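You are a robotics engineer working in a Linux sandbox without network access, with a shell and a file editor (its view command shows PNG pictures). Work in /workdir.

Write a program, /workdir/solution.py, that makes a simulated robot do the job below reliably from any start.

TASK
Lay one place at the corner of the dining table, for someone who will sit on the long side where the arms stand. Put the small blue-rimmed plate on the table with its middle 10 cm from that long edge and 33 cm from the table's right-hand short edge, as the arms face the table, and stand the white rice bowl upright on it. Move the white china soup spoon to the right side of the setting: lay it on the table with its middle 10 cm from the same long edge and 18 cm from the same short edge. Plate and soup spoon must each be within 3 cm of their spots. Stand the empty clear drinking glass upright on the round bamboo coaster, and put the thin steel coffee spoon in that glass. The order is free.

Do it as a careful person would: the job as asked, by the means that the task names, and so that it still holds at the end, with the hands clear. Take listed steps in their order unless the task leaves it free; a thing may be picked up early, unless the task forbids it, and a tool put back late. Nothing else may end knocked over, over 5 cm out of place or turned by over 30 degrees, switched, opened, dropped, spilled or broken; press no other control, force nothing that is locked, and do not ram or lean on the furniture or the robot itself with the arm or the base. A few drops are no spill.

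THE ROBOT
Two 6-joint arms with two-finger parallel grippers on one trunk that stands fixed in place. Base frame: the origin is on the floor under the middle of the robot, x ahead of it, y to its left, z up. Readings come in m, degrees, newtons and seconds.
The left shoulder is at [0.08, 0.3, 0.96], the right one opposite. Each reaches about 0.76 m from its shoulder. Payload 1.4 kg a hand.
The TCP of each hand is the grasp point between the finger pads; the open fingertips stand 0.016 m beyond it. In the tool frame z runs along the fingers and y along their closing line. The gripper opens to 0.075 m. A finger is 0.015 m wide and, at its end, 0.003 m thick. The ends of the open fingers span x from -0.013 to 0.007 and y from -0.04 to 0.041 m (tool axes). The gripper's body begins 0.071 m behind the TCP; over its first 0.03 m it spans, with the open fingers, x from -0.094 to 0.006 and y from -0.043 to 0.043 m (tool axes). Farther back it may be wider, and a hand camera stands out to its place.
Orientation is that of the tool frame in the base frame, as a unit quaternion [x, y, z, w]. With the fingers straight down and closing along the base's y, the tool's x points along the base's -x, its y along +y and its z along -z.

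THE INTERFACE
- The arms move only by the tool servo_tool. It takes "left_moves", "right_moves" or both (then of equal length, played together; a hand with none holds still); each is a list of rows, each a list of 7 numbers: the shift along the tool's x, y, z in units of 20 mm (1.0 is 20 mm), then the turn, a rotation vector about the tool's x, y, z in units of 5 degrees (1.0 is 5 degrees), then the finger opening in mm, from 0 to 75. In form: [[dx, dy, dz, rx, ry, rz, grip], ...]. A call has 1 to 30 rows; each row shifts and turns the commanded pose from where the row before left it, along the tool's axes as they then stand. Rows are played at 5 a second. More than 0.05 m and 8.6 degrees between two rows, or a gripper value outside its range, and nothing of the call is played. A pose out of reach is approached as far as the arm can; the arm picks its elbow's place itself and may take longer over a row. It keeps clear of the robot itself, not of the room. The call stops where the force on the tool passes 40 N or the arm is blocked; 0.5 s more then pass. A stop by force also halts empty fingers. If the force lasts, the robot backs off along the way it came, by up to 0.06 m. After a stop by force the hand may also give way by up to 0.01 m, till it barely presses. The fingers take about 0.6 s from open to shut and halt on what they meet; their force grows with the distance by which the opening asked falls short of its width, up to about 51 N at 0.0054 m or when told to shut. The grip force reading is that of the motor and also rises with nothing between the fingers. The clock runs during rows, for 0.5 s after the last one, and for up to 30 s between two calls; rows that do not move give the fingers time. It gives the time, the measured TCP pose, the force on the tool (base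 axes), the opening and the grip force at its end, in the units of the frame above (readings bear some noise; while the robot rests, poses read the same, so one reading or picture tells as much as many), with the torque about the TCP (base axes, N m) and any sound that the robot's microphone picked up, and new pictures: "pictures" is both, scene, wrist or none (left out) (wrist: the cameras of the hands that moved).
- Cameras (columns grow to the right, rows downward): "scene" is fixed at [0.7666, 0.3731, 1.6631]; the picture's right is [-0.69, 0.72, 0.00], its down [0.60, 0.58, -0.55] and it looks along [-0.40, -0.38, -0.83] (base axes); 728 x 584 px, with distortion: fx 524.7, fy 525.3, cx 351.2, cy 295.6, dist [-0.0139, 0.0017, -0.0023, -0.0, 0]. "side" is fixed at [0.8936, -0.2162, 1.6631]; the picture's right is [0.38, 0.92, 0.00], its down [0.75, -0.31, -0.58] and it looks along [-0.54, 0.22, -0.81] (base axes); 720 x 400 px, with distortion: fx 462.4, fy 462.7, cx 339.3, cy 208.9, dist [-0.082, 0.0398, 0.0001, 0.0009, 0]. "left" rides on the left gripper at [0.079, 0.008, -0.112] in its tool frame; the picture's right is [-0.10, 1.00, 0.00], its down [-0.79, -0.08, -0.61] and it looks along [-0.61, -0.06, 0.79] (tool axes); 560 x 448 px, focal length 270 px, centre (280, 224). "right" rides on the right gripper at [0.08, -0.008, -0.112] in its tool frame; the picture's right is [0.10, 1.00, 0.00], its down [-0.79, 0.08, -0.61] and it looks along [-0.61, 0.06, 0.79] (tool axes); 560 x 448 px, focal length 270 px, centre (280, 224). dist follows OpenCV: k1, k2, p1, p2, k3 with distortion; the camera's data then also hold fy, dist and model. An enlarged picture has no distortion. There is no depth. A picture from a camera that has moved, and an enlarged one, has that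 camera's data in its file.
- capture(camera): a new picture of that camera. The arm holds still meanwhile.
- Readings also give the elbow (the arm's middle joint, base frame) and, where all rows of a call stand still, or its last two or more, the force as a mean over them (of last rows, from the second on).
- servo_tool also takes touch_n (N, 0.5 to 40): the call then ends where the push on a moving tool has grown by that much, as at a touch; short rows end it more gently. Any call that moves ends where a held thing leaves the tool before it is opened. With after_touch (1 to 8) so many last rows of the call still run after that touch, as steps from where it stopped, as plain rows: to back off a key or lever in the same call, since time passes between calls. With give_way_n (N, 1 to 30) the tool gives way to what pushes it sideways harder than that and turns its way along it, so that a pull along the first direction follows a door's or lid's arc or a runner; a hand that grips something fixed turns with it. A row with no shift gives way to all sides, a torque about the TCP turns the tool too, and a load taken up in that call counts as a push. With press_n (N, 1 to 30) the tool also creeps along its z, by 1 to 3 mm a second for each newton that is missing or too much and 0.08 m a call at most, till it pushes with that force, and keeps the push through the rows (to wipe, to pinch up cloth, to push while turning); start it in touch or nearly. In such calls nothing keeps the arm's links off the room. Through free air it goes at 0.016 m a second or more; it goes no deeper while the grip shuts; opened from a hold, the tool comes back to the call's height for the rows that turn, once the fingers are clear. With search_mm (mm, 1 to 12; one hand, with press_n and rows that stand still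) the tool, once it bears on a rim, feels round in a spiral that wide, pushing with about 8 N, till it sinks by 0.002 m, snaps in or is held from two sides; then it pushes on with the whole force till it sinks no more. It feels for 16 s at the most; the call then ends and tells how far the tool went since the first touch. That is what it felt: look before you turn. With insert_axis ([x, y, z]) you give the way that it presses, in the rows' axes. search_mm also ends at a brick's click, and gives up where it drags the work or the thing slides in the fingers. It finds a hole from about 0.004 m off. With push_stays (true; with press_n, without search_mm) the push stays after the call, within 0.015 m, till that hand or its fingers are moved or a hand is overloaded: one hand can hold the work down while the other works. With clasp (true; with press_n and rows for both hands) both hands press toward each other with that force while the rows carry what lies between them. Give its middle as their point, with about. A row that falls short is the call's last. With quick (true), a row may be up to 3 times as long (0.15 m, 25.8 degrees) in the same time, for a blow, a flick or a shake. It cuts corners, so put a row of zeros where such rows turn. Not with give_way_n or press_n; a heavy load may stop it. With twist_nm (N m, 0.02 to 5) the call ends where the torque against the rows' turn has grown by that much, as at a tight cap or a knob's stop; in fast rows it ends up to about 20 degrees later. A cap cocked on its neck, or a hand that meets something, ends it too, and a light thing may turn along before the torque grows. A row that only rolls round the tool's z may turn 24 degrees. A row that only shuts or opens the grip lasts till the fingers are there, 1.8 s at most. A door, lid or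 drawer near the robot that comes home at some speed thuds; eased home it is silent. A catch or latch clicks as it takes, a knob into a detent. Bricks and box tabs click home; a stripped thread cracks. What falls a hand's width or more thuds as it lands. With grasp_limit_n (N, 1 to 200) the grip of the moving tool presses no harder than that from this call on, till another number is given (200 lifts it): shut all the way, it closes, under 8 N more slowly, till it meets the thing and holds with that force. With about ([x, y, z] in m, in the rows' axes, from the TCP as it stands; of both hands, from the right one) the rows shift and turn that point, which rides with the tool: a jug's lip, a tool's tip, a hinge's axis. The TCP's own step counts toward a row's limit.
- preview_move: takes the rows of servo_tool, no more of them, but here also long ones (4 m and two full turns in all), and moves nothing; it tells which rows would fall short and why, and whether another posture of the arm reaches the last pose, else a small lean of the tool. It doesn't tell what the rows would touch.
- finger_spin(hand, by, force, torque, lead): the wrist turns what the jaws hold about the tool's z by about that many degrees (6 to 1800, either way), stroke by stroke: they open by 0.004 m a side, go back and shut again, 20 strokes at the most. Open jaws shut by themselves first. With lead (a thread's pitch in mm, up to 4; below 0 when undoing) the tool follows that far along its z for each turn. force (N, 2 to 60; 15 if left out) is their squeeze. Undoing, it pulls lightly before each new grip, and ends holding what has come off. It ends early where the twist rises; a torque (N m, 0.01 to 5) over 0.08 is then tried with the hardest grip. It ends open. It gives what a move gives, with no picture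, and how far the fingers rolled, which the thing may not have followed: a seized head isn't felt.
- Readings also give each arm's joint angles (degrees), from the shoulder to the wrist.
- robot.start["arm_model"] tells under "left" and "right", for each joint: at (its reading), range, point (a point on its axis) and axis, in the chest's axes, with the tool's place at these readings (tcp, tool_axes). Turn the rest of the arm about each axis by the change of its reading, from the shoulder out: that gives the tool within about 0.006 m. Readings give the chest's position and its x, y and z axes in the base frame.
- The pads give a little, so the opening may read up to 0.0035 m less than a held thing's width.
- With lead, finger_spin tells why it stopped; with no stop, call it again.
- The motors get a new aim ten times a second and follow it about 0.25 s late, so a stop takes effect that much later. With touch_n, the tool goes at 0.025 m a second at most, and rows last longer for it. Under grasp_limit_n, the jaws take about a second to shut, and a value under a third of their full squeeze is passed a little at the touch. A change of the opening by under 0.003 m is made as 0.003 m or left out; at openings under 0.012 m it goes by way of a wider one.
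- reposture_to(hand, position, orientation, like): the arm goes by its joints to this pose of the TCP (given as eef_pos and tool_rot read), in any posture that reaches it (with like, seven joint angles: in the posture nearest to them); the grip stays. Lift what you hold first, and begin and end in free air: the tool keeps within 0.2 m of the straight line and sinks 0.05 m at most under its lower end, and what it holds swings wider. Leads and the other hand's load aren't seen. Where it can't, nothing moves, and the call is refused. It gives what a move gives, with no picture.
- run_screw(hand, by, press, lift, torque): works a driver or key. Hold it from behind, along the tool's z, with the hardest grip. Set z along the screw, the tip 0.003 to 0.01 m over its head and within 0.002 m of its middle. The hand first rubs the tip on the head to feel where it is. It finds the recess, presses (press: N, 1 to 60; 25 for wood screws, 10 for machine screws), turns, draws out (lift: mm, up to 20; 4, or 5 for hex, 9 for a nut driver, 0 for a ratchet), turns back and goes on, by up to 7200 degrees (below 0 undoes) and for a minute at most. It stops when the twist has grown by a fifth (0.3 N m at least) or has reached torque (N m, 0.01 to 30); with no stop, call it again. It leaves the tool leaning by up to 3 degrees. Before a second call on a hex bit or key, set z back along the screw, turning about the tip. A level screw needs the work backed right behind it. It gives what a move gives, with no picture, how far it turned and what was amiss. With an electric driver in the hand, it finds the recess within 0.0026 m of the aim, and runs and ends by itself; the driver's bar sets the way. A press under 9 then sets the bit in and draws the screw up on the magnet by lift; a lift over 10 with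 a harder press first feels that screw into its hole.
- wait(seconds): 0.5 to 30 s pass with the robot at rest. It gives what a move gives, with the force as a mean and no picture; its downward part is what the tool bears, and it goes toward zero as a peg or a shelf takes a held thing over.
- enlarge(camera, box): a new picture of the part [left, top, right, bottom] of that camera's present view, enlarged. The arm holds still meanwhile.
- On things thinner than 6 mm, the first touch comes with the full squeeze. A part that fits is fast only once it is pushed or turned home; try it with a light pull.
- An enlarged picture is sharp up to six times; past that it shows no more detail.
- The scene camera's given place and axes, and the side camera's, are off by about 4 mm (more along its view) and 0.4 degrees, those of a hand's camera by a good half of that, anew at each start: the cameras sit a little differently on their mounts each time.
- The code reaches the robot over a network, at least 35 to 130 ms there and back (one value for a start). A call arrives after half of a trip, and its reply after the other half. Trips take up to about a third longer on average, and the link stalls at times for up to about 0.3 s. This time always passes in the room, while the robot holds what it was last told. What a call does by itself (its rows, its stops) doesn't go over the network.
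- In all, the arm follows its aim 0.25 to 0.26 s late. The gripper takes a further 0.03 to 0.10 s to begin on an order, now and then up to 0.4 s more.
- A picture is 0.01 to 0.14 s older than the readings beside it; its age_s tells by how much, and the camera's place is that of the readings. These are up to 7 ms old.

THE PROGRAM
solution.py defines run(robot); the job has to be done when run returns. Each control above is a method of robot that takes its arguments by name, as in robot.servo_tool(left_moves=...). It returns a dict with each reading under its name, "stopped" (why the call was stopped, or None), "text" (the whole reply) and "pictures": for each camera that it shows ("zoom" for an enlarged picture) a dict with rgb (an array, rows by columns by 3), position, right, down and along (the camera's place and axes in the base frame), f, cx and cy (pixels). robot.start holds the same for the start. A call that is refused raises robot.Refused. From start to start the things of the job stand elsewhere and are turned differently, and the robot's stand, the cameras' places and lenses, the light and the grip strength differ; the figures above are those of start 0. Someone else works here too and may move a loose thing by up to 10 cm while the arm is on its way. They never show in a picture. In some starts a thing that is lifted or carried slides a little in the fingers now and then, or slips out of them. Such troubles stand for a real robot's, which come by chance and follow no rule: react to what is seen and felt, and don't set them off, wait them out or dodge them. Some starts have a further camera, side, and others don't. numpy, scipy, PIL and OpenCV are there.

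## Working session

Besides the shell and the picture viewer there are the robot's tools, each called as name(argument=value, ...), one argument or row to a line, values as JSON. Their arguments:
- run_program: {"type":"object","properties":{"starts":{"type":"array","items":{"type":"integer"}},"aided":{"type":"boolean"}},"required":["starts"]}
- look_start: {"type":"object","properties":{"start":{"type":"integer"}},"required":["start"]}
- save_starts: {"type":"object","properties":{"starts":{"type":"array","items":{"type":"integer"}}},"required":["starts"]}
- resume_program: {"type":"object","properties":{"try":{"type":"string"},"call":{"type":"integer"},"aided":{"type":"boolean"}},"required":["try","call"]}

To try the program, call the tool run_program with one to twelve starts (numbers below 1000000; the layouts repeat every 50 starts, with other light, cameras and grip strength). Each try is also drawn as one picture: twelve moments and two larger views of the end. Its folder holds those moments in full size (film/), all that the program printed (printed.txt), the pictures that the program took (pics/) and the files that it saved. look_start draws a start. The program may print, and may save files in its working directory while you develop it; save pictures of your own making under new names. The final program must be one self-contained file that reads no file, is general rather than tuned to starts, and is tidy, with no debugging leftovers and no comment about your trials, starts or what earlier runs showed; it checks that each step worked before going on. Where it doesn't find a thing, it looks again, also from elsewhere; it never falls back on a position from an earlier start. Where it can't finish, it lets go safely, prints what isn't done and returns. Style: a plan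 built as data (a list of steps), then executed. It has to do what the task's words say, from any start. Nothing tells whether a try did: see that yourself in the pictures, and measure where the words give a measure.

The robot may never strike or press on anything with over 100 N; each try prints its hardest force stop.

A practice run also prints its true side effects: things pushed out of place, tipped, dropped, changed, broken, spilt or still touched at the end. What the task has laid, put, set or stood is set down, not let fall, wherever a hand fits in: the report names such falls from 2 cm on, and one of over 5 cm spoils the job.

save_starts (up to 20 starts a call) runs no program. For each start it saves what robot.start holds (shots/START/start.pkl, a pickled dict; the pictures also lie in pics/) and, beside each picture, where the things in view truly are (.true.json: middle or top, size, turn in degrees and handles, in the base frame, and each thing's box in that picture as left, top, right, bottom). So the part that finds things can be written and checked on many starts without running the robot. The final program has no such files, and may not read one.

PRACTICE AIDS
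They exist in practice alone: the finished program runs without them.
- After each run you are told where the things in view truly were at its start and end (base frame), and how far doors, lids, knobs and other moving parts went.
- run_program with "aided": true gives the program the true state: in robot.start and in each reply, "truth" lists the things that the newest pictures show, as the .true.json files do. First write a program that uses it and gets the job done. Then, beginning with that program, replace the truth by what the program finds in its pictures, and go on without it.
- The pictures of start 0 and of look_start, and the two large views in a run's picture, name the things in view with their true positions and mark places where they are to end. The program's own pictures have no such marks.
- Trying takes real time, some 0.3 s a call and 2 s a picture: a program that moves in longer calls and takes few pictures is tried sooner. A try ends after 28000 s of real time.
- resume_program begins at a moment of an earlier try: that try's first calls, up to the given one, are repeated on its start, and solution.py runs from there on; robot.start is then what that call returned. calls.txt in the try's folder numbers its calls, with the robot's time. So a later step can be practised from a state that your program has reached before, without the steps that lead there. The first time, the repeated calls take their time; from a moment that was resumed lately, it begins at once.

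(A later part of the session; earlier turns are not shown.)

run_program(
  starts=[40,3029,1040,1041,1042,1043,1044,1045,1046,1047,1048,1049],
  aided=true,
)

```text
start 40: the program ran to its end; ended at 359 s after 290 calls; force stops 0; side effects: none; picture: runs/043_start40/film.png
truly, at the start (base frame, m): small plate middle [0.529, 0.24, 0.771], turned 0.0 degrees; dining table top [0.445, 0.67, 0.76], turned 0.0 degrees; child rice bowl middle [0.535, -0.186, 0.788], turned 89.0 degrees; china spoon middle [0.342, 0.201, 0.769], turned 90.0 degrees; juice glass middle [0.367, -0.247, 0.803], turned 16.0 degrees; bamboo coaster middle [0.55, 0.03, 0.763], turned 0.0 degrees; coffee spoon middle [0.448, -0.069, 0.765], turned 88.0 degrees; mangosteen middle [0.66, -0.24, 0.782], turned 0.0 degrees; filled dough ball middle [0.665, 0.22, 0.78], turned 0.0 degrees; stone mortar middle [0.7, 0.38, 0.796], turned 0.0 degrees; guava middle [0.66, -0.13, 0.793], turned 0.0 degrees; tea cup middle [0.635, 0.08, 0.783], turned 0.0 degrees; tea cup middle [0.635, 0.01, 0.783], turned 80.0 degrees; tea cup middle [0.703, 0.08, 0.783], turned 40.0 degrees; scale needle middle [0.791, -0.15, 0.872], turned to 0.2 degrees (shut 0.0, open 360.0); table gas stove knob middle [0.685, 0.598, 0.808], turned to 0.0 degrees (shut 0.0, open 150.0)
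truly, at the end (base frame, m): small plate middle [0.412, 0.001, 0.771], turned -56.0 degrees; dining table top [0.445, 0.67, 0.76], turned 0.0 degrees; child rice bowl middle [0.417, 0.009, 0.796], turned 118.0 degrees; china spoon middle [0.41, -0.151, 0.769], turned 0.0 degrees; juice glass middle [0.552, 0.032, 0.809], turned 46.0 degrees; bamboo coaster middle [0.55, 0.03, 0.763], turned 0.0 degrees; coffee spoon middle [0.563, 0.045, 0.835], turned -142.0 degrees
truly, parts that move: scale needle turns from 0 (shut) to 360 (open) degrees: 0.2 at the start, 0.2 to 0.2 on the way, 0.2 at the end; table gas stove knob turns from 0 (shut) to 150 (open) degrees: 0 at the start, 0 to 0 on the way, 0 at the end; scale pan slides from -2 (shut) to 22 (open) mm: 0 at the start, 0 to 0 on the way, 0 at the end; gas lock lever turns from 0 (shut) to 90 (open) degrees: 90 at the start, 90 to 90 on the way, 90 at the end
[148] stopped in row 8 (right hand): the held thing left the tool; the commanded pose is now the measured one
[206] the plate is no longer in its place
[290] The place is laid.

start 3029: the program ran to its end; ended at 268 s after 212 calls; force stops 0; side effects: none; picture: runs/043_start3029/film.png
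truly, at the start (base frame, m): small plate middle [0.585, 0.286, 0.771], turned 91.0 degrees; dining table top [0.495, 0.67, 0.76], turned 0.0 degrees; child rice bowl middle [0.578, -0.165, 0.788], turned 5.0 degrees; china spoon middle [0.383, 0.245, 0.769], turned 90.0 degrees; juice glass middle [0.399, -0.197, 0.803], turned 104.0 degrees; bamboo coaster middle [0.6, 0.03, 0.763], turned 0.0 degrees; coffee spoon middle [0.417, -0.052, 0.765], turned 86.0 degrees; mangosteen middle [0.71, -0.24, 0.782], turned 0.0 degrees; filled dough ball middle [0.715, 0.22, 0.78], turned 0.0 degrees; guava middle [0.71, -0.13, 0.793], turned 0.0 degrees; stone mortar middle [0.75, 0.38, 0.796], turned 0.0 degrees; tea cup middle [0.685, 0.08, 0.783], turned 0.0 degrees; tea cup middle [0.685, 0.01, 0.783], turned 80.0 degrees; tea cup middle [0.753, 0.08, 0.783], turned 40.0 degrees
truly, at the end (base frame, m): small plate middle [0.46, -0.002, 0.771], turned 48.0 degrees; dining table top [0.495, 0.67, 0.76], turned 0.0 degrees; child rice bowl middle [0.462, 0.002, 0.796], turned 29.0 degrees; china spoon middle [0.459, -0.149, 0.769], turned 18.0 degrees; juice glass middle [0.59, 0.032, 0.809], turned 134.0 degrees; bamboo coaster middle [0.6, 0.03, 0.763], turned 0.0 degrees; coffee spoon middle [0.607, 0.028, 0.834], turned 175.0 degrees
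truly, parts that move: scale needle turns from 0 (shut) to 360 (open) degrees: 0.2 at the start, 0.2 to 0.2 on the way, 0.2 at the end; scale pan slides from -2 (shut) to 22 (open) mm: 0 at the start, 0 to 0 on the way, 0 at the end; table gas stove knob turns from 0 (shut) to 150 (open) degrees: 0 at the start, 0 to 0 on the way, 0 at the end; gas lock lever turns from 0 (shut) to 90 (open) degrees: 90 at the start, 90 to 90 on the way, 90 at the end
[212] The place is laid.

start 1040: the program ran to its end; ended at 393 s after 306 calls; force stops 0; side effects: none; picture: runs/043_start1040/film.png
truly, at the start (base frame, m): small plate middle [0.529, 0.24, 0.771], turned 0.0 degrees; dining table top [0.445, 0.67, 0.76], turned 0.0 degrees; child rice bowl middle [0.535, -0.186, 0.788], turned 89.0 degrees; china spoon middle [0.342, 0.201, 0.769], turned 90.0 degrees; juice glass middle [0.367, -0.247, 0.803], turned 16.0 degrees; bamboo coaster middle [0.55, 0.03, 0.763], turned 0.0 degrees; coffee spoon middle [0.448, -0.069, 0.765], turned 88.0 degrees; mangosteen middle [0.66, -0.24, 0.782], turned 0.0 degrees; filled dough ball middle [0.665, 0.22, 0.78], turned 0.0 degrees; stone mortar middle [0.7, 0.38, 0.796], turned 0.0 degrees; guava middle [0.66, -0.13, 0.793], turned 0.0 degrees; tea cup middle [0.635, 0.08, 0.783], turned 0.0 degrees; tea cup middle [0.635, 0.01, 0.783], turned 80.0 degrees; tea cup middle [0.703, 0.08, 0.783], turned 40.0 degrees; table gas stove knob middle [0.685, 0.598, 0.808], turned to 0.0 degrees (shut 0.0, open 150.0); scale needle middle [0.791, -0.15, 0.872], turned to 0.2 degrees (shut 0.0, open 360.0)
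truly, at the end (base frame, m): small plate middle [0.412, 0.001, 0.771], turned -49.0 degrees; dining table top [0.445, 0.67, 0.76], turned 0.0 degrees; child rice bowl middle [0.412, 0.003, 0.796], turned 116.0 degrees; china spoon middle [0.413, -0.149, 0.769], turned 0.0 degrees; juice glass middle [0.554, 0.029, 0.809], turned 49.0 degrees; bamboo coaster middle [0.55, 0.03, 0.763], turned 0.0 degrees; coffee spoon middle [0.564, 0.043, 0.835], turned -139.0 degrees; stone mortar middle [0.7, 0.38, 0.796], turned 0.0 degrees
truly, parts that move: table gas stove knob turns from 0 (shut) to 150 (open) degrees: 0 at the start, 0 to 0 on the way, 0 at the end; scale needle turns from 0 (shut) to 360 (open) degrees: 0.2 at the start, 0.2 to 0.2 on the way, 0.2 at the end; scale pan slides from -2 (shut) to 22 (open) mm: 0 at the start, 0 to 0 on the way, 0 at the end
[143] stopped in row 8 (right hand): the held thing left the tool; the commanded pose is now the measured one
[306] The place is laid.

start 1041: the program ran to its end; ended at 245 s after 210 calls; force stops 0; side effects: none; picture: runs/043_start1041/film.png
truly, at the start (base frame, m): small plate middle [0.52, 0.22, 0.771], turned 0.0 degrees; dining table top [0.445, 0.67, 0.76], turned 0.0 degrees; child rice bowl middle [0.542, -0.175, 0.788], turned -72.0 degrees; china spoon middle [0.351, 0.242, 0.769], turned 90.0 degrees; juice glass middle [0.359, -0.264, 0.803], turned -167.0 degrees; bamboo coaster middle [0.55, 0.03, 0.763], turned 0.0 degrees; coffee spoon middle [0.371, -0.046, 0.765], turned 150.0 degrees; mangosteen middle [0.66, -0.24, 0.782], turned 0.0 degrees; filled dough ball middle [0.665, 0.22, 0.78], turned 0.0 degrees; guava middle [0.66, -0.13,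 0.793], turned 0.0 degrees; stone mortar middle [0.7, 0.38, 0.796], turned 0.0 degrees; tea cup middle [0.635, 0.08, 0.783], turned 0.0 degrees; tea cup middle [0.635, 0.01, 0.783], turned 80.0 degrees; tea cup middle [0.703, 0.08, 0.783], turned 40.0 degrees; scale needle middle [0.791, -0.15, 0.872], turned to 0.2 degrees (shut 0.0, open 360.0); table gas stove knob middle [0.685, 0.598, 0.808], turned to 0.0 degrees (shut 0.0, open 150.0)
truly, at the end (base frame, m): small plate middle [0.407, 0.0, 0.771], turned -43.0 degrees; dining table top [0.445, 0.67, 0.76], turned 0.0 degrees; child rice bowl middle [0.407, 0.003, 0.796], turned -35.0 degrees; china spoon middle [0.409, -0.147, 0.769], turned 0.0 degrees; juice glass middle [0.548, 0.026, 0.809], turned -138.0 degrees; bamboo coaster middle [0.55, 0.03, 0.763], turned 0.0 degrees; coffee spoon middle [0.566, 0.033, 0.835], turned -154.0 degrees
truly, parts that move: scale needle turns from 0 (shut) to 360 (open) degrees: 0.2 at the start, 0.2 to 0.2 on the way, 0.2 at the end; table gas stove knob turns from 0 (shut) to 150 (open) degrees: 0 at the start, 0 to 0 on the way, 0 at the end; scale pan slides from -2 (shut) to 22 (open) mm: 0 at the start, 0 to 0 on the way, 0 at the end
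[210] The place is laid.

start 1042: the program ran to its end; ended at 289 s after 231 calls; force stops 0; side effects: none; picture: runs/043_start1042/film.png
truly, at the start (base frame, m): small plate middle [0.62, 0.17, 0.771], turned 0.0 degrees; dining table top [0.545, 0.62, 0.76], turned 0.0 degrees; child rice bowl middle [0.632, -0.2, 0.788], turned 0.0 degrees; china spoon middle [0.487, 0.162, 0.769], turned 90.0 degrees; juice glass middle [0.462, -0.232, 0.803], turned -79.0 degrees; bamboo coaster middle [0.65, -0.02, 0.763], turned 0.0 degrees; coffee spoon middle [0.483, -0.071, 0.765], turned 12.0 degrees; mangosteen middle [0.76, -0.29, 0.782], turned 0.0 degrees; guava middle [0.76, -0.18, 0.793], turned 0.0 degrees; filled dough ball middle [0.765, 0.17, 0.78], turned 0.0 degrees; stone mortar middle [0.8, 0.33, 0.796], turned 0.0 degrees; tea cup middle [0.735, -0.04, 0.783], turned 80.0 degrees; tea cup middle [0.735, 0.03, 0.783], turned 0.0 degrees
truly, at the end (base frame, m): small plate middle [0.511, -0.048, 0.771], turned -23.0 degrees; dining table top [0.545, 0.62, 0.76], turned 0.0 degrees; child rice bowl middle [0.516, -0.05, 0.796], turned -14.0 degrees; china spoon middle [0.51, -0.199, 0.769], turned 18.0 degrees; juice glass middle [0.645, -0.023, 0.809], turned -57.0 degrees; bamboo coaster middle [0.65, -0.02, 0.763], turned 0.0 degrees; coffee spoon middle [0.659, -0.013, 0.834], turned -156.0 degrees
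truly, parts that move: scale needle turns from 0 (shut) to 360 (open) degrees: 0.2 at the start, 0.2 to 0.2 on the way, 0.2 at the end; scale pan slides from -2 (shut) to 22 (open) mm: 0 at the start, 0 to 0 on the way, 0 at the end
[231] The place is laid.

start 1043: the program ran to its end; ended at 249 s after 199 calls; force stops 0; side effects: none; picture: runs/043_start1043/film.png
truly, at the start (base frame, m): small plate middle [0.57, 0.22, 0.771], turned 0.0 degrees; dining table top [0.495, 0.67, 0.76], turned 0.0 degrees; child rice bowl middle [0.582, -0.15, 0.788], turned 0.0 degrees; china spoon middle [0.436, 0.111, 0.769], turned 90.0 degrees; juice glass middle [0.417, -0.249, 0.803], turned 131.0 degrees; bamboo coaster middle [0.6, 0.03, 0.763], turned 0.0 degrees; coffee spoon middle [0.458, -0.038, 0.765], turned 130.0 degrees; mangosteen middle [0.71, -0.24, 0.782], turned 0.0 degrees; filled dough ball middle [0.715, 0.22, 0.78], turned 0.0 degrees; guava middle [0.71, -0.13, 0.793], turned 0.0 degrees; stone mortar middle [0.75, 0.38, 0.796], turned 0.0 degrees; tea cup middle [0.685, 0.08, 0.783], turned 0.0 degrees; tea cup middle [0.685, 0.01, 0.783], turned 80.0 degrees; tea cup middle [0.753, 0.08, 0.783], turned 40.0 degrees
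truly, at the end (base frame, m): small plate middle [0.461, 0.001, 0.771], turned -30.0 degrees; dining table top [0.495, 0.67, 0.76], turned 0.0 degrees; child rice bowl middle [0.468, -0.002, 0.796], turned 2.0 degrees; china spoon middle [0.459, -0.15, 0.769], turned 18.0 degrees; juice glass middle [0.598, 0.033, 0.809], turned 171.0 degrees; bamboo coaster middle [0.6, 0.03, 0.763], turned 0.0 degrees; coffee spoon middle [0.616, 0.037, 0.836], turned -155.0 degrees
truly, parts that move: scale needle turns from 0 (shut) to 360 (open) degrees: 0.2 at the start, 0.2 to 0.2 on the way, 0.2 at the end; scale pan slides from -2 (shut) to 22 (open) mm: 0 at the start, 0 to 0 on the way, 0 at the end
[199] The place is laid.

start 1044: the program ran to its end; ended at 243 s after 205 calls; force stops 0; side effects: none; picture: runs/043_start1044/film.png
truly, at the start (base frame, m): small plate middle [0.57, 0.27, 0.771], turned 0.0 degrees; dining table top [0.495, 0.72, 0.76], turned 0.0 degrees; child rice bowl middle [0.582, -0.1, 0.788], turned 0.0 degrees; china spoon middle [0.425, 0.281, 0.769], turned 90.0 degrees; juice glass middle [0.566, -0.234, 0.803], turned -156.0 degrees; bamboo coaster middle [0.6, 0.08, 0.763], turned 0.0 degrees; coffee spoon middle [0.443, -0.052, 0.765], turned 148.0 degrees; filled dough ball middle [0.715, 0.27, 0.78], turned 0.0 degrees; mangosteen middle [0.71, -0.19, 0.782], turned 0.0 degrees; tea cup middle [0.685, 0.13, 0.783], turned 0.0 degrees; stone mortar middle [0.75, 0.43, 0.796], turned 0.0 degrees; tea cup middle [0.685, 0.06, 0.783], turned 80.0 degrees; guava middle [0.71, -0.08, 0.793], turned 0.0 degrees; tea cup middle [0.753, 0.13, 0.783], turned 40.0 degrees; tea cup middle [0.753, 0.06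, 0.783], turned 120.0 degrees
truly, at the end (base frame, m): small plate middle [0.459, 0.049, 0.771], turned -34.0 degrees; dining table top [0.495, 0.72, 0.76], turned 0.0 degrees; child rice bowl middle [0.459, 0.046, 0.796], turned -27.0 degrees; china spoon middle [0.46, -0.099, 0.769], turned -18.0 degrees; juice glass middle [0.597, 0.079, 0.809], turned -132.0 degrees; bamboo coaster middle [0.6, 0.08, 0.763], turned 0.0 degrees; coffee spoon middle [0.614, 0.088, 0.835], turned -147.0 degrees
truly, parts that move: scale needle turns from 0 (shut) to 360 (open) degrees: 0.2 at the start, 0.2 to 0.2 on the way, 0.2 at the end; scale pan slides from -2 (shut) to 22 (open) mm: 0 at the start, 0 to 0 on the way, 0 at the end
[205] The place is laid.

start 1045: the program ran to its end; ended at 257 s after 208 calls; force stops 0; side effects: none; picture: runs/043_start1045/film.png
truly, at the start (base frame, m): small plate middle [0.607, 0.182, 0.771], turned 89.0 degrees; dining table top [0.545, 0.67, 0.76], turned 0.0 degrees; child rice bowl middle [0.635, -0.2, 0.788], turned -163.0 degrees; china spoon middle [0.428, 0.134, 0.769], turned 90.0 degrees; juice glass middle [0.444, -0.279, 0.803], turned -10.0 degrees; bamboo coaster middle [0.65, 0.03, 0.763], turned 0.0 degrees; coffee spoon middle [0.465, -0.202, 0.765], turned 180.0 degrees; mangosteen middle [0.76, -0.24, 0.782], turned 0.0 degrees; filled dough ball middle [0.765, 0.22, 0.78], turned 0.0 degrees; guava middle [0.76, -0.13, 0.793], turned 0.0 degrees; tea cup middle [0.735, 0.08, 0.783], turned 0.0 degrees; stone mortar middle [0.8, 0.38, 0.796], turned 0.0 degrees
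truly, at the end (base frame, m): small plate middle [0.507, 0.0, 0.771], turned 58.0 degrees; dining table top [0.545, 0.67, 0.76], turned 0.0 degrees; child rice bowl middle [0.508, -0.004, 0.796], turned -141.0 degrees; china spoon middle [0.511, -0.15, 0.769], turned 0.0 degrees; juice glass middle [0.648, 0.035, 0.809], turned 8.0 degrees; bamboo coaster middle [0.65, 0.03, 0.763], turned 0.0 degrees; coffee spoon middle [0.659, 0.048, 0.834], turned -143.0 degrees
truly, parts that move: scale needle turns from 0 (shut) to 360 (open) degrees: 0.2 at the start, 0.2 to 0.2 on the way, 0.2 at the end; scale pan slides from -2 (shut) to 22 (open) mm: 0 at the start, 0 to 0 on the way, 0 at the end
[208] The place is laid.

start 1046: the program ran to its end; ended at 248 s after 208 calls; force stops 0; side effects: none; picture: runs/043_start1046/film.png
truly, at the start (base frame, m): small plate middle [0.57, 0.27, 0.771], turned 0.0 degrees; dining table top [0.495, 0.72, 0.76], turned 0.0 degrees; child rice bowl middle [0.586, -0.126, 0.788], turned 11.0 degrees; china spoon middle [0.437, 0.228, 0.769], turned 90.0 degrees; juice glass middle [0.442, -0.238, 0.803], turned 6.0 degrees; bamboo coaster middle [0.6, 0.08, 0.763], turned 0.0 degrees; coffee spoon middle [0.413, 0.026, 0.765], turned -95.0 degrees; filled dough ball middle [0.715, 0.27, 0.78], turned 0.0 degrees; mangosteen middle [0.71, -0.19, 0.782], turned 0.0 degrees; tea cup middle [0.685, 0.13, 0.783], turned 0.0 degrees; stone mortar middle [0.75, 0.43, 0.796], turned 0.0 degrees; tea cup middle [0.685, 0.06, 0.783], turned 80.0 degrees; guava middle [0.71, -0.08, 0.793], turned 0.0 degrees; tea cup middle [0.753, 0.13, 0.783], turned 40.0 degrees; tea cup middle [0.753, 0.06, 0.783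], turned 120.0 degrees
truly, at the end (base frame, m): small plate middle [0.463, 0.051, 0.771], turned -41.0 degrees; dining table top [0.495, 0.72, 0.76], turned 0.0 degrees; child rice bowl middle [0.465, 0.054, 0.796], turned 35.0 degrees; china spoon middle [0.461, -0.1, 0.769], turned -12.0 degrees; juice glass middle [0.601, 0.08, 0.809], turned 36.0 degrees; bamboo coaster middle [0.6, 0.08, 0.763], turned 0.0 degrees; coffee spoon middle [0.616, 0.088, 0.834], turned -146.0 degrees
truly, parts that move: scale needle turns from 0 (shut) to 360 (open) degrees: 0.2 at the start, 0.2 to 0.2 on the way, 0.2 at the end; scale pan slides from -2 (shut) to 22 (open) mm: 0 at the start, 0 to 0 on the way, 0 at the end; table gas stove knob turns from 0 (shut) to 150 (open) degrees: 0 at the start, 0 to 0 on the way, 0 at the end
[208] The place is laid.

start 1047: the program ran to its end; ended at 405 s after 299 calls; force stops 0; side effects: none; picture: runs/043_start1047/film.png
truly, at the start (base frame, m): small plate middle [0.62, 0.22, 0.771], turned 0.0 degrees; child rice bowl middle [0.637, -0.23, 0.788], turned 72.0 degrees; china spoon middle [0.506, 0.133, 0.769], turned 90.0 degrees; juice glass middle [0.473, -0.175, 0.803], turned 84.0 degrees; bamboo coaster middle [0.65, 0.03, 0.763], turned 0.0 degrees; coffee spoon middle [0.492, 0.023, 0.765], turned -177.0 degrees; mangosteen middle [0.76, -0.24, 0.782], turned 0.0 degrees; filled dough ball middle [0.765, 0.22, 0.78], turned 0.0 degrees; guava middle [0.76, -0.13, 0.793], turned 0.0 degrees; tea cup middle [0.735, 0.08, 0.783], turned 0.0 degrees; stone mortar middle [0.8, 0.38, 0.796], turned 0.0 degrees
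truly, at the end (base frame, m): small plate middle [0.512, 0.001, 0.771], turned -1.0 degrees; child rice bowl middle [0.51, 0.004, 0.796], turned 104.0 degrees; china spoon middle [0.507, -0.153, 0.769], turned 0.0 degrees; juice glass middle [0.641, 0.03, 0.809], turned 99.0 degrees; bamboo coaster middle [0.65, 0.03, 0.763], turned 0.0 degrees; coffee spoon middle [0.658, 0.036, 0.834], turned -174.0 degrees
truly, parts that move: scale needle turns from 0 (shut) to 360 (open) degrees: 0.2 at the start, 0.2 to 0.2 on the way, 0.2 at the end; scale pan slides from -2 (shut) to 22 (open) mm: 0 at the start, 0 to 0 on the way, 0 at the end
[63] the fingers have not closed on the coffee spoon as they should
[91] the fingers have not closed on the coffee spoon as they should
[299] The place is laid.

start 1048: the program ran to its end; ended at 285 s after 239 calls; force stops 0; side effects: none; picture: runs/043_start1048/film.png
truly, at the start (base frame, m): small plate middle [0.57, 0.22, 0.771], turned 0.0 degrees; child rice bowl middle [0.593, -0.177, 0.788], turned -8.0 degrees; china spoon middle [0.429, 0.244, 0.769], turned 90.0 degrees; juice glass middle [0.448, -0.235, 0.803], turned -66.0 degrees; bamboo coaster middle [0.6, 0.03, 0.763], turned 0.0 degrees; coffee spoon middle [0.427, -0.056, 0.765], turned 110.0 degrees; mangosteen middle [0.71, -0.24, 0.782], turned 0.0 degrees; filled dough ball middle [0.715, 0.22, 0.78], turned 0.0 degrees; guava middle [0.71, -0.13, 0.793], turned 0.0 degrees; stone mortar middle [0.75, 0.38, 0.796], turned 0.0 degrees; tea cup middle [0.685, 0.08, 0.783], turned 0.0 degrees; tea cup middle [0.685, 0.01, 0.783], turned 80.0 degrees; tea cup middle [0.753, 0.08, 0.783], turned 40.0 degrees
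truly, at the end (base frame, m): small plate middle [0.463, 0.001, 0.771], turned -1.0 degrees; child rice bowl middle [0.466, 0.004, 0.796], turned 22.0 degrees; china spoon middle [0.459, -0.154, 0.769], turned 103.0 degrees; juice glass middle [0.597, 0.03, 0.809], turned -42.0 degrees; bamboo coaster middle [0.6, 0.03, 0.763], turned 0.0 degrees; coffee spoon middle [0.61, 0.042, 0.835], turned -150.0 degrees
truly, parts that move: scale needle turns from 0 (shut) to 360 (open) degrees: 0.2 at the start, 0.2 to 0.2 on the way, 0.2 at the end; scale pan slides from -2 (shut) to 22 (open) mm: 0 at the start, 0 to 0 on the way, 0 at the end
[112] stopped in row 8 (left hand): the held thing left the tool; the commanded pose is now the measured one
[239] The place is laid.

start 1049: the program ran to its end; ended at 285 s after 230 calls; force stops 0; side effects: none; picture: runs/043_start1049/film.png
truly, at the start (base frame, m): small plate middle [0.516, 0.229, 0.771], turned -178.0 degrees; dining table top [0.445, 0.67, 0.76], turned 0.0 degrees; child rice bowl middle [0.524, -0.228, 0.788], turned 140.0 degrees; china spoon middle [0.359, 0.195, 0.769], turned 90.0 degrees; juice glass middle [0.369, -0.281, 0.803], turned -144.0 degrees; bamboo coaster middle [0.55, 0.03, 0.763], turned 0.0 degrees; coffee spoon middle [0.414, 0.007, 0.765], turned 167.0 degrees; mangosteen middle [0.66, -0.24, 0.782], turned 0.0 degrees; filled dough ball middle [0.665, 0.22, 0.78], turned 0.0 degrees; guava middle [0.66, -0.13, 0.793], turned 0.0 degrees; stone mortar middle [0.7, 0.38, 0.796], turned 0.0 degrees; tea cup middle [0.635, 0.08, 0.783], turned 0.0 degrees; tea cup middle [0.635, 0.01, 0.783], turned 80.0 degrees; tea cup middle [0.703, 0.08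, 0.783], turned 40.0 degrees; scale needle middle [0.791, -0.15, 0.872], turned to 0.2 degrees (shut 0.0, open 360.0); table gas stove knob middle [0.685, 0.598, 0.808], turned to 0.0 degrees (shut 0.0, open 150.0)
truly, at the end (base frame, m): small plate middle [0.41, 0.0, 0.771], turned 138.0 degrees; dining table top [0.445, 0.67, 0.76], turned 0.0 degrees; child rice bowl middle [0.412, -0.002, 0.796], turned 167.0 degrees; china spoon middle [0.412, -0.147, 0.769], turned -1.0 degrees; juice glass middle [0.549, 0.028, 0.809], turned -115.0 degrees; bamboo coaster middle [0.55, 0.03, 0.763], turned 0.0 degrees; coffee spoon middle [0.562, 0.043, 0.835], turned -139.0 degrees
truly, parts that move: scale needle turns from 0 (shut) to 360 (open) degrees: 0.2 at the start, 0.2 to 0.2 on the way, 0.2 at the end; table gas stove knob turns from 0 (shut) to 150 (open) degrees: 0 at the start, 0 to 0 on the way, 0 at the end; scale pan slides from -2 (shut) to 22 (open) mm: 0 at the start, 0 to 0 on the way, 0 at the end
[230] The place is laid.
```

```bash
cd /workdir && ls parts dev | head -80 && wc -l parts/* && ls runs | tail -30
```

```text
dev:
a_beam.py
a_cal.py
a_cal2.py
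a_fric.py
a_fric2.py
build.py
cal.pkl
core.py
ed.py
fingeredge.py
fitplate.py
fitspoon.py
gridfit0.py
ik0.py
kin.py
lg.sh
lib.py
mkresume.py
mosaic.py
rect.py
reg0.py
rep.py
show.py
sol_009.py
solution_039.py
t_corner.py
t_find.py
t_ik.py
t_inhand.py
t_init.py
t_lean.py
t_look.py
t_mount.py
t_moves.py
t_plan.py
t_slide.py
t_stress.py
t_swing.py
t_swing2.py
tab.py
x_drop.py
x_gather.py
x_log.py
x_noside.py
x_prev.py
x_resume.py
x_run1.py

parts:
1_base.py
2_view.py
3_things.py
4_linkage.py
5_hand.py
6_arm.py
7_scene.py
8_planner.py
9_job.py
  127 parts/1_base.py
  176 parts/2_view.py
  225 parts/3_things.py
   85 parts/4_linkage.py
   57 parts/5_hand.py
  183 parts/6_arm.py
  132 parts/7_scene.py
  238 parts/8_planner.py
  266 parts/9_job.py
 1489 total
038_start5025
038_start5028
038_start5034
038_start5037
039_start40
039_start41
039_start42
039_start43
039_start44
039_start45
039_start46
039_start47
039_start48
039_start49
040_start40
040_start41
041_start40
042_start40
043_start1040
043_start1041
043_start1042
043_start1043
043_start1044
043_start1045
043_start1046
043_start1047
043_start1048
043_start1049
043_start3029
043_start40
```

```bash
cd /workdir && python dev/rep.py 043 | sed 's/ n[0-9]//g; s/   */ /g' | cut -c1-260
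```

```text
043_start40 gl l w67 in(1 1 -2) t0 end(3 5) | co r w6 in(-1 1 0) t1 end(-2 2) | co r w6 in(-1 1 1) t78 end(12 4) | so r w11 in(0 0 -1) t0 end(-57 -5) | so r w11 in(0 0 1) t0 end(0 0) | pl l w2 in(-2 2 2) t2 end(-1 2) | bo r w2 in(1 3 -6) t3 end(8 6) lean 0.33
 [148 194.6] PRINT stopped in row 8 (right hand): the held thing left the tool; the commanded pose is now the measured one
 [203 266.3] MOVED small plate since 202 [20. 54. 0.] yaw 0.0 -2.0 tilt 0
 [206 266.3] PRINT the plate is no longer in its place
 [270 340.1] TRUESLIDE bowl put<run<run [ 3.2 -1.2 6.5] w 2.4 true@270 [165. 239. 64.] yaw 104.0 tilt 3 foot 33
 [273 340.1] find soup spoon None true@273 [100. 179. 9.] yaw 0.0 tilt 0 foot 0
043_start1040 gl l w66 in(4 0 -2) t2 end(4 3) | co r w6 in(-1 -0 1) t1 end(-4 -1) | co r w6 in(-2 1 2) t78 end(12 4) | so r w11 in(1 0 2) t2 end(3 3) | pl l w3 in(-4 -0 3) t4 end(-2 1) | bo r w2 in(2 1 -6) t12 end(13 -7) | bo r w4 in(-1 -0 2) t4 end(2 2) lean 
 [143 196.9] PRINT stopped in row 8 (right hand): the held thing left the tool; the commanded pose is now the measured one
 [240 320.3] TRUESLIDE bowl go<take<take [-6.5 0.6 2.9] w 2.4 true@240 [223. 148. 48.] yaw 96.0 tilt 5 foot 15
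 [251 325.2] find soup spoon None true@251 [103. 181. 9.] yaw 0.0 tilt 0 foot 0
043_start1041 gl l w68 in(-0 -2 -3) t1 end(1 -2) | co r w6 in(-2 1 -1) t77 end(13 -6) | so r w11 in(-1 2 -1) t0 end(-0 2) | pl l w3 in(-2 -1 3) t4 end(-2 -5) | bo r w3 in(-1 3 2) t3 end(2 2) lean 0.37
 [ 78 89.1] find coaster None true@78 [240. 360. 3.] yaw 0.0 tilt 0 foot 0
043_start1042 gl l w68 in(-1 -3 -1) t0 end(-1 -4) | co r w6 in(0 -0 1) t0 end(-1 1) | co r w6 in(-1 0 1) t78 end(15 2) | so r w11 in(0 1 -2) t0 end(0 1) | pl l w2 in(-2 3 1) t4 end(-4 3) | bo r w3 in(1 -5 -1) t3 end(3 -3) lean 0.54
043_start1043 gl l w66 in(1 0 -1) t2 end(-3 3) | co r w6 in(-0 2 0) t78 end(13 -3) | so r w10 in(-1 1 -3) t0 end(-0 -0) | pl l w2 in(-2 0 4) t3 end(-3 1) | bo r w5 in(0 -5 -1) t2 end(3 -6) lean 0.38
 [182 229.0] find soup spoon None true@182 [ 99. 180. 9.] yaw 18.0 tilt 0 foot 0
043_start1044 gl r w67 in(-1 1 1) t0 end(-1 0) | co r w6 in(0 1 -0) t78 end(14 -2) | so l w10 in(-1 1 0) t1 end(0 -0) | pl l w3 in(-1 1 1) t5 end(-0 -3) | bo r w7 in(1 -3 2) t5 end(-1 -2) lean 0.50
 [180 217.8] find soup spoon None true@180 [100. 181. 9.] yaw -18.0 tilt 0 foot 0
 [184 220.2] find soup spoon None true@184 [100. 181. 9.] yaw -18.0 tilt 0 foot 0
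043_start1045 gl r w69 in(1 -0 1) t1 end(1 1) | co r w6 in(-2 1 -1) t78 end(13 6) | so r w11 in(0 1 2) t1 end(5 0) | pl l w4 in(-2 -0 2) t3 end(-6 -3) | bo r w7 in(-3 -5 1) t3 end(-3 -4) lean 0.44
 [190 235.3] find soup spoon None true@190 [101. 180. 9.] yaw 0.0 tilt 0 foot 0
043_start1046 gl l w69 in(1 0 -3) t0 end(1 2) | co r w6 in(-1 -1 -4) t77 end(12 -2) | so l w11 in(1 1 -0) t0 end(1 0) | pl l w4 in(-1 4 2) t3 end(-0 2) | bo r w5 in(1 4 -0) t3 end(2 2) lean 0.37
043_start1047 gl r w67 in(-5 2 5) t5 end(-7 4) | co l w6 in(3 5 4) t77 end(13 8) | so l w11 in(4 -2 3) t1 end(4 -1) | so r w11 in(3 1 4) t0 end(-2 -3) | pl r w3 in(2 -1 1) t3 end(1 -1) | bo r w5 in(-1 3 0) t2 end(-1 2) lean 0.31
 [ 63 86.5] PRINT the fingers have not closed on the coffee spoon as they should
 [ 89 127.5] MOVED china spoon since 88 [0. 7. 0.] yaw 90.0 90.0 tilt 0
 [ 90 129.8] MOVED china spoon since 89 [ 1. 66. 0.] yaw 90.0 90.0 tilt 0
 [ 91 131.0] PRINT the fingers have not closed on the coffee spoon as they should
 [277 381.0] TRUESLIDE bowl put<run<run [1.9 0. 8.4] w 5.5 true@277 [167. 219. 59.] yaw 89.0 tilt 2 foot 29
 [280 381.0] find soup spoon None true@280 [ 97. 177. 9.] yaw 0.0 tilt 0 foot 0
 [285 387.3] TRUESLIDE bowl go<follow_slide<follow_slide [ 3.2 -0.5 -0.6] w 4.7 true@285 [ 98. 335. 68.] yaw 104.0 tilt 2 foot 38
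 [285 387.3] SLIDE bowl [ 4. -0.2 9.3] -> [ 3.2 -0.5 -0.6] best 1.04
043_start1048 gl r w68 in(-0 -0 2) t1 end(-1 -2) | co r w6 in(-0 1 1) t78 end(14 4) | so l w11 in(-2 1 -3) t3 end(-4 4) | pl r w3 in(2 -0 0) t3 end(3 -2) | bo r w6 in(1 3 1) t5 end(3 1) lean 0.42
 [112 142.0] PRINT stopped in row 8 (left hand): the held thing left the tool; the commanded pose is now the measured one
 [222 264.3] find soup spoon None true@222 [ 99. 176. 9.] yaw 103.0 tilt 0 foot 0
043_start1049 gl l w68 in(1 -1 -2) t0 end(4 0) | co l w6 in(-0 0 1) t1 end(2 -1) | co r w6 in(-0 1 -0) t77 end(12 4) | so r w11 in(1 2 1) t3 end(4 3) | pl l w3 in(-2 -1 3) t4 end(-1 -0) | bo r w7 in(-3 -2 0) t2 end(-1 -2) lean 0.37
 [213 264.8] find soup spoon None true@213 [102. 183. 9.] yaw -1.0 tilt 0 foot 0
043_start3029 gl l w68 in(-4 1 -0) t0 end(-9 1) | co l w6 in(1 2 1) t77 end(10 0) | so r w11 in(-0 1 2) t0 end(-3 1) | pl l w4 in(-0 -1 2) t3 end(-0 -5) | bo r w5 in(1 5 0) t3 end(5 3) lean 0.32
```

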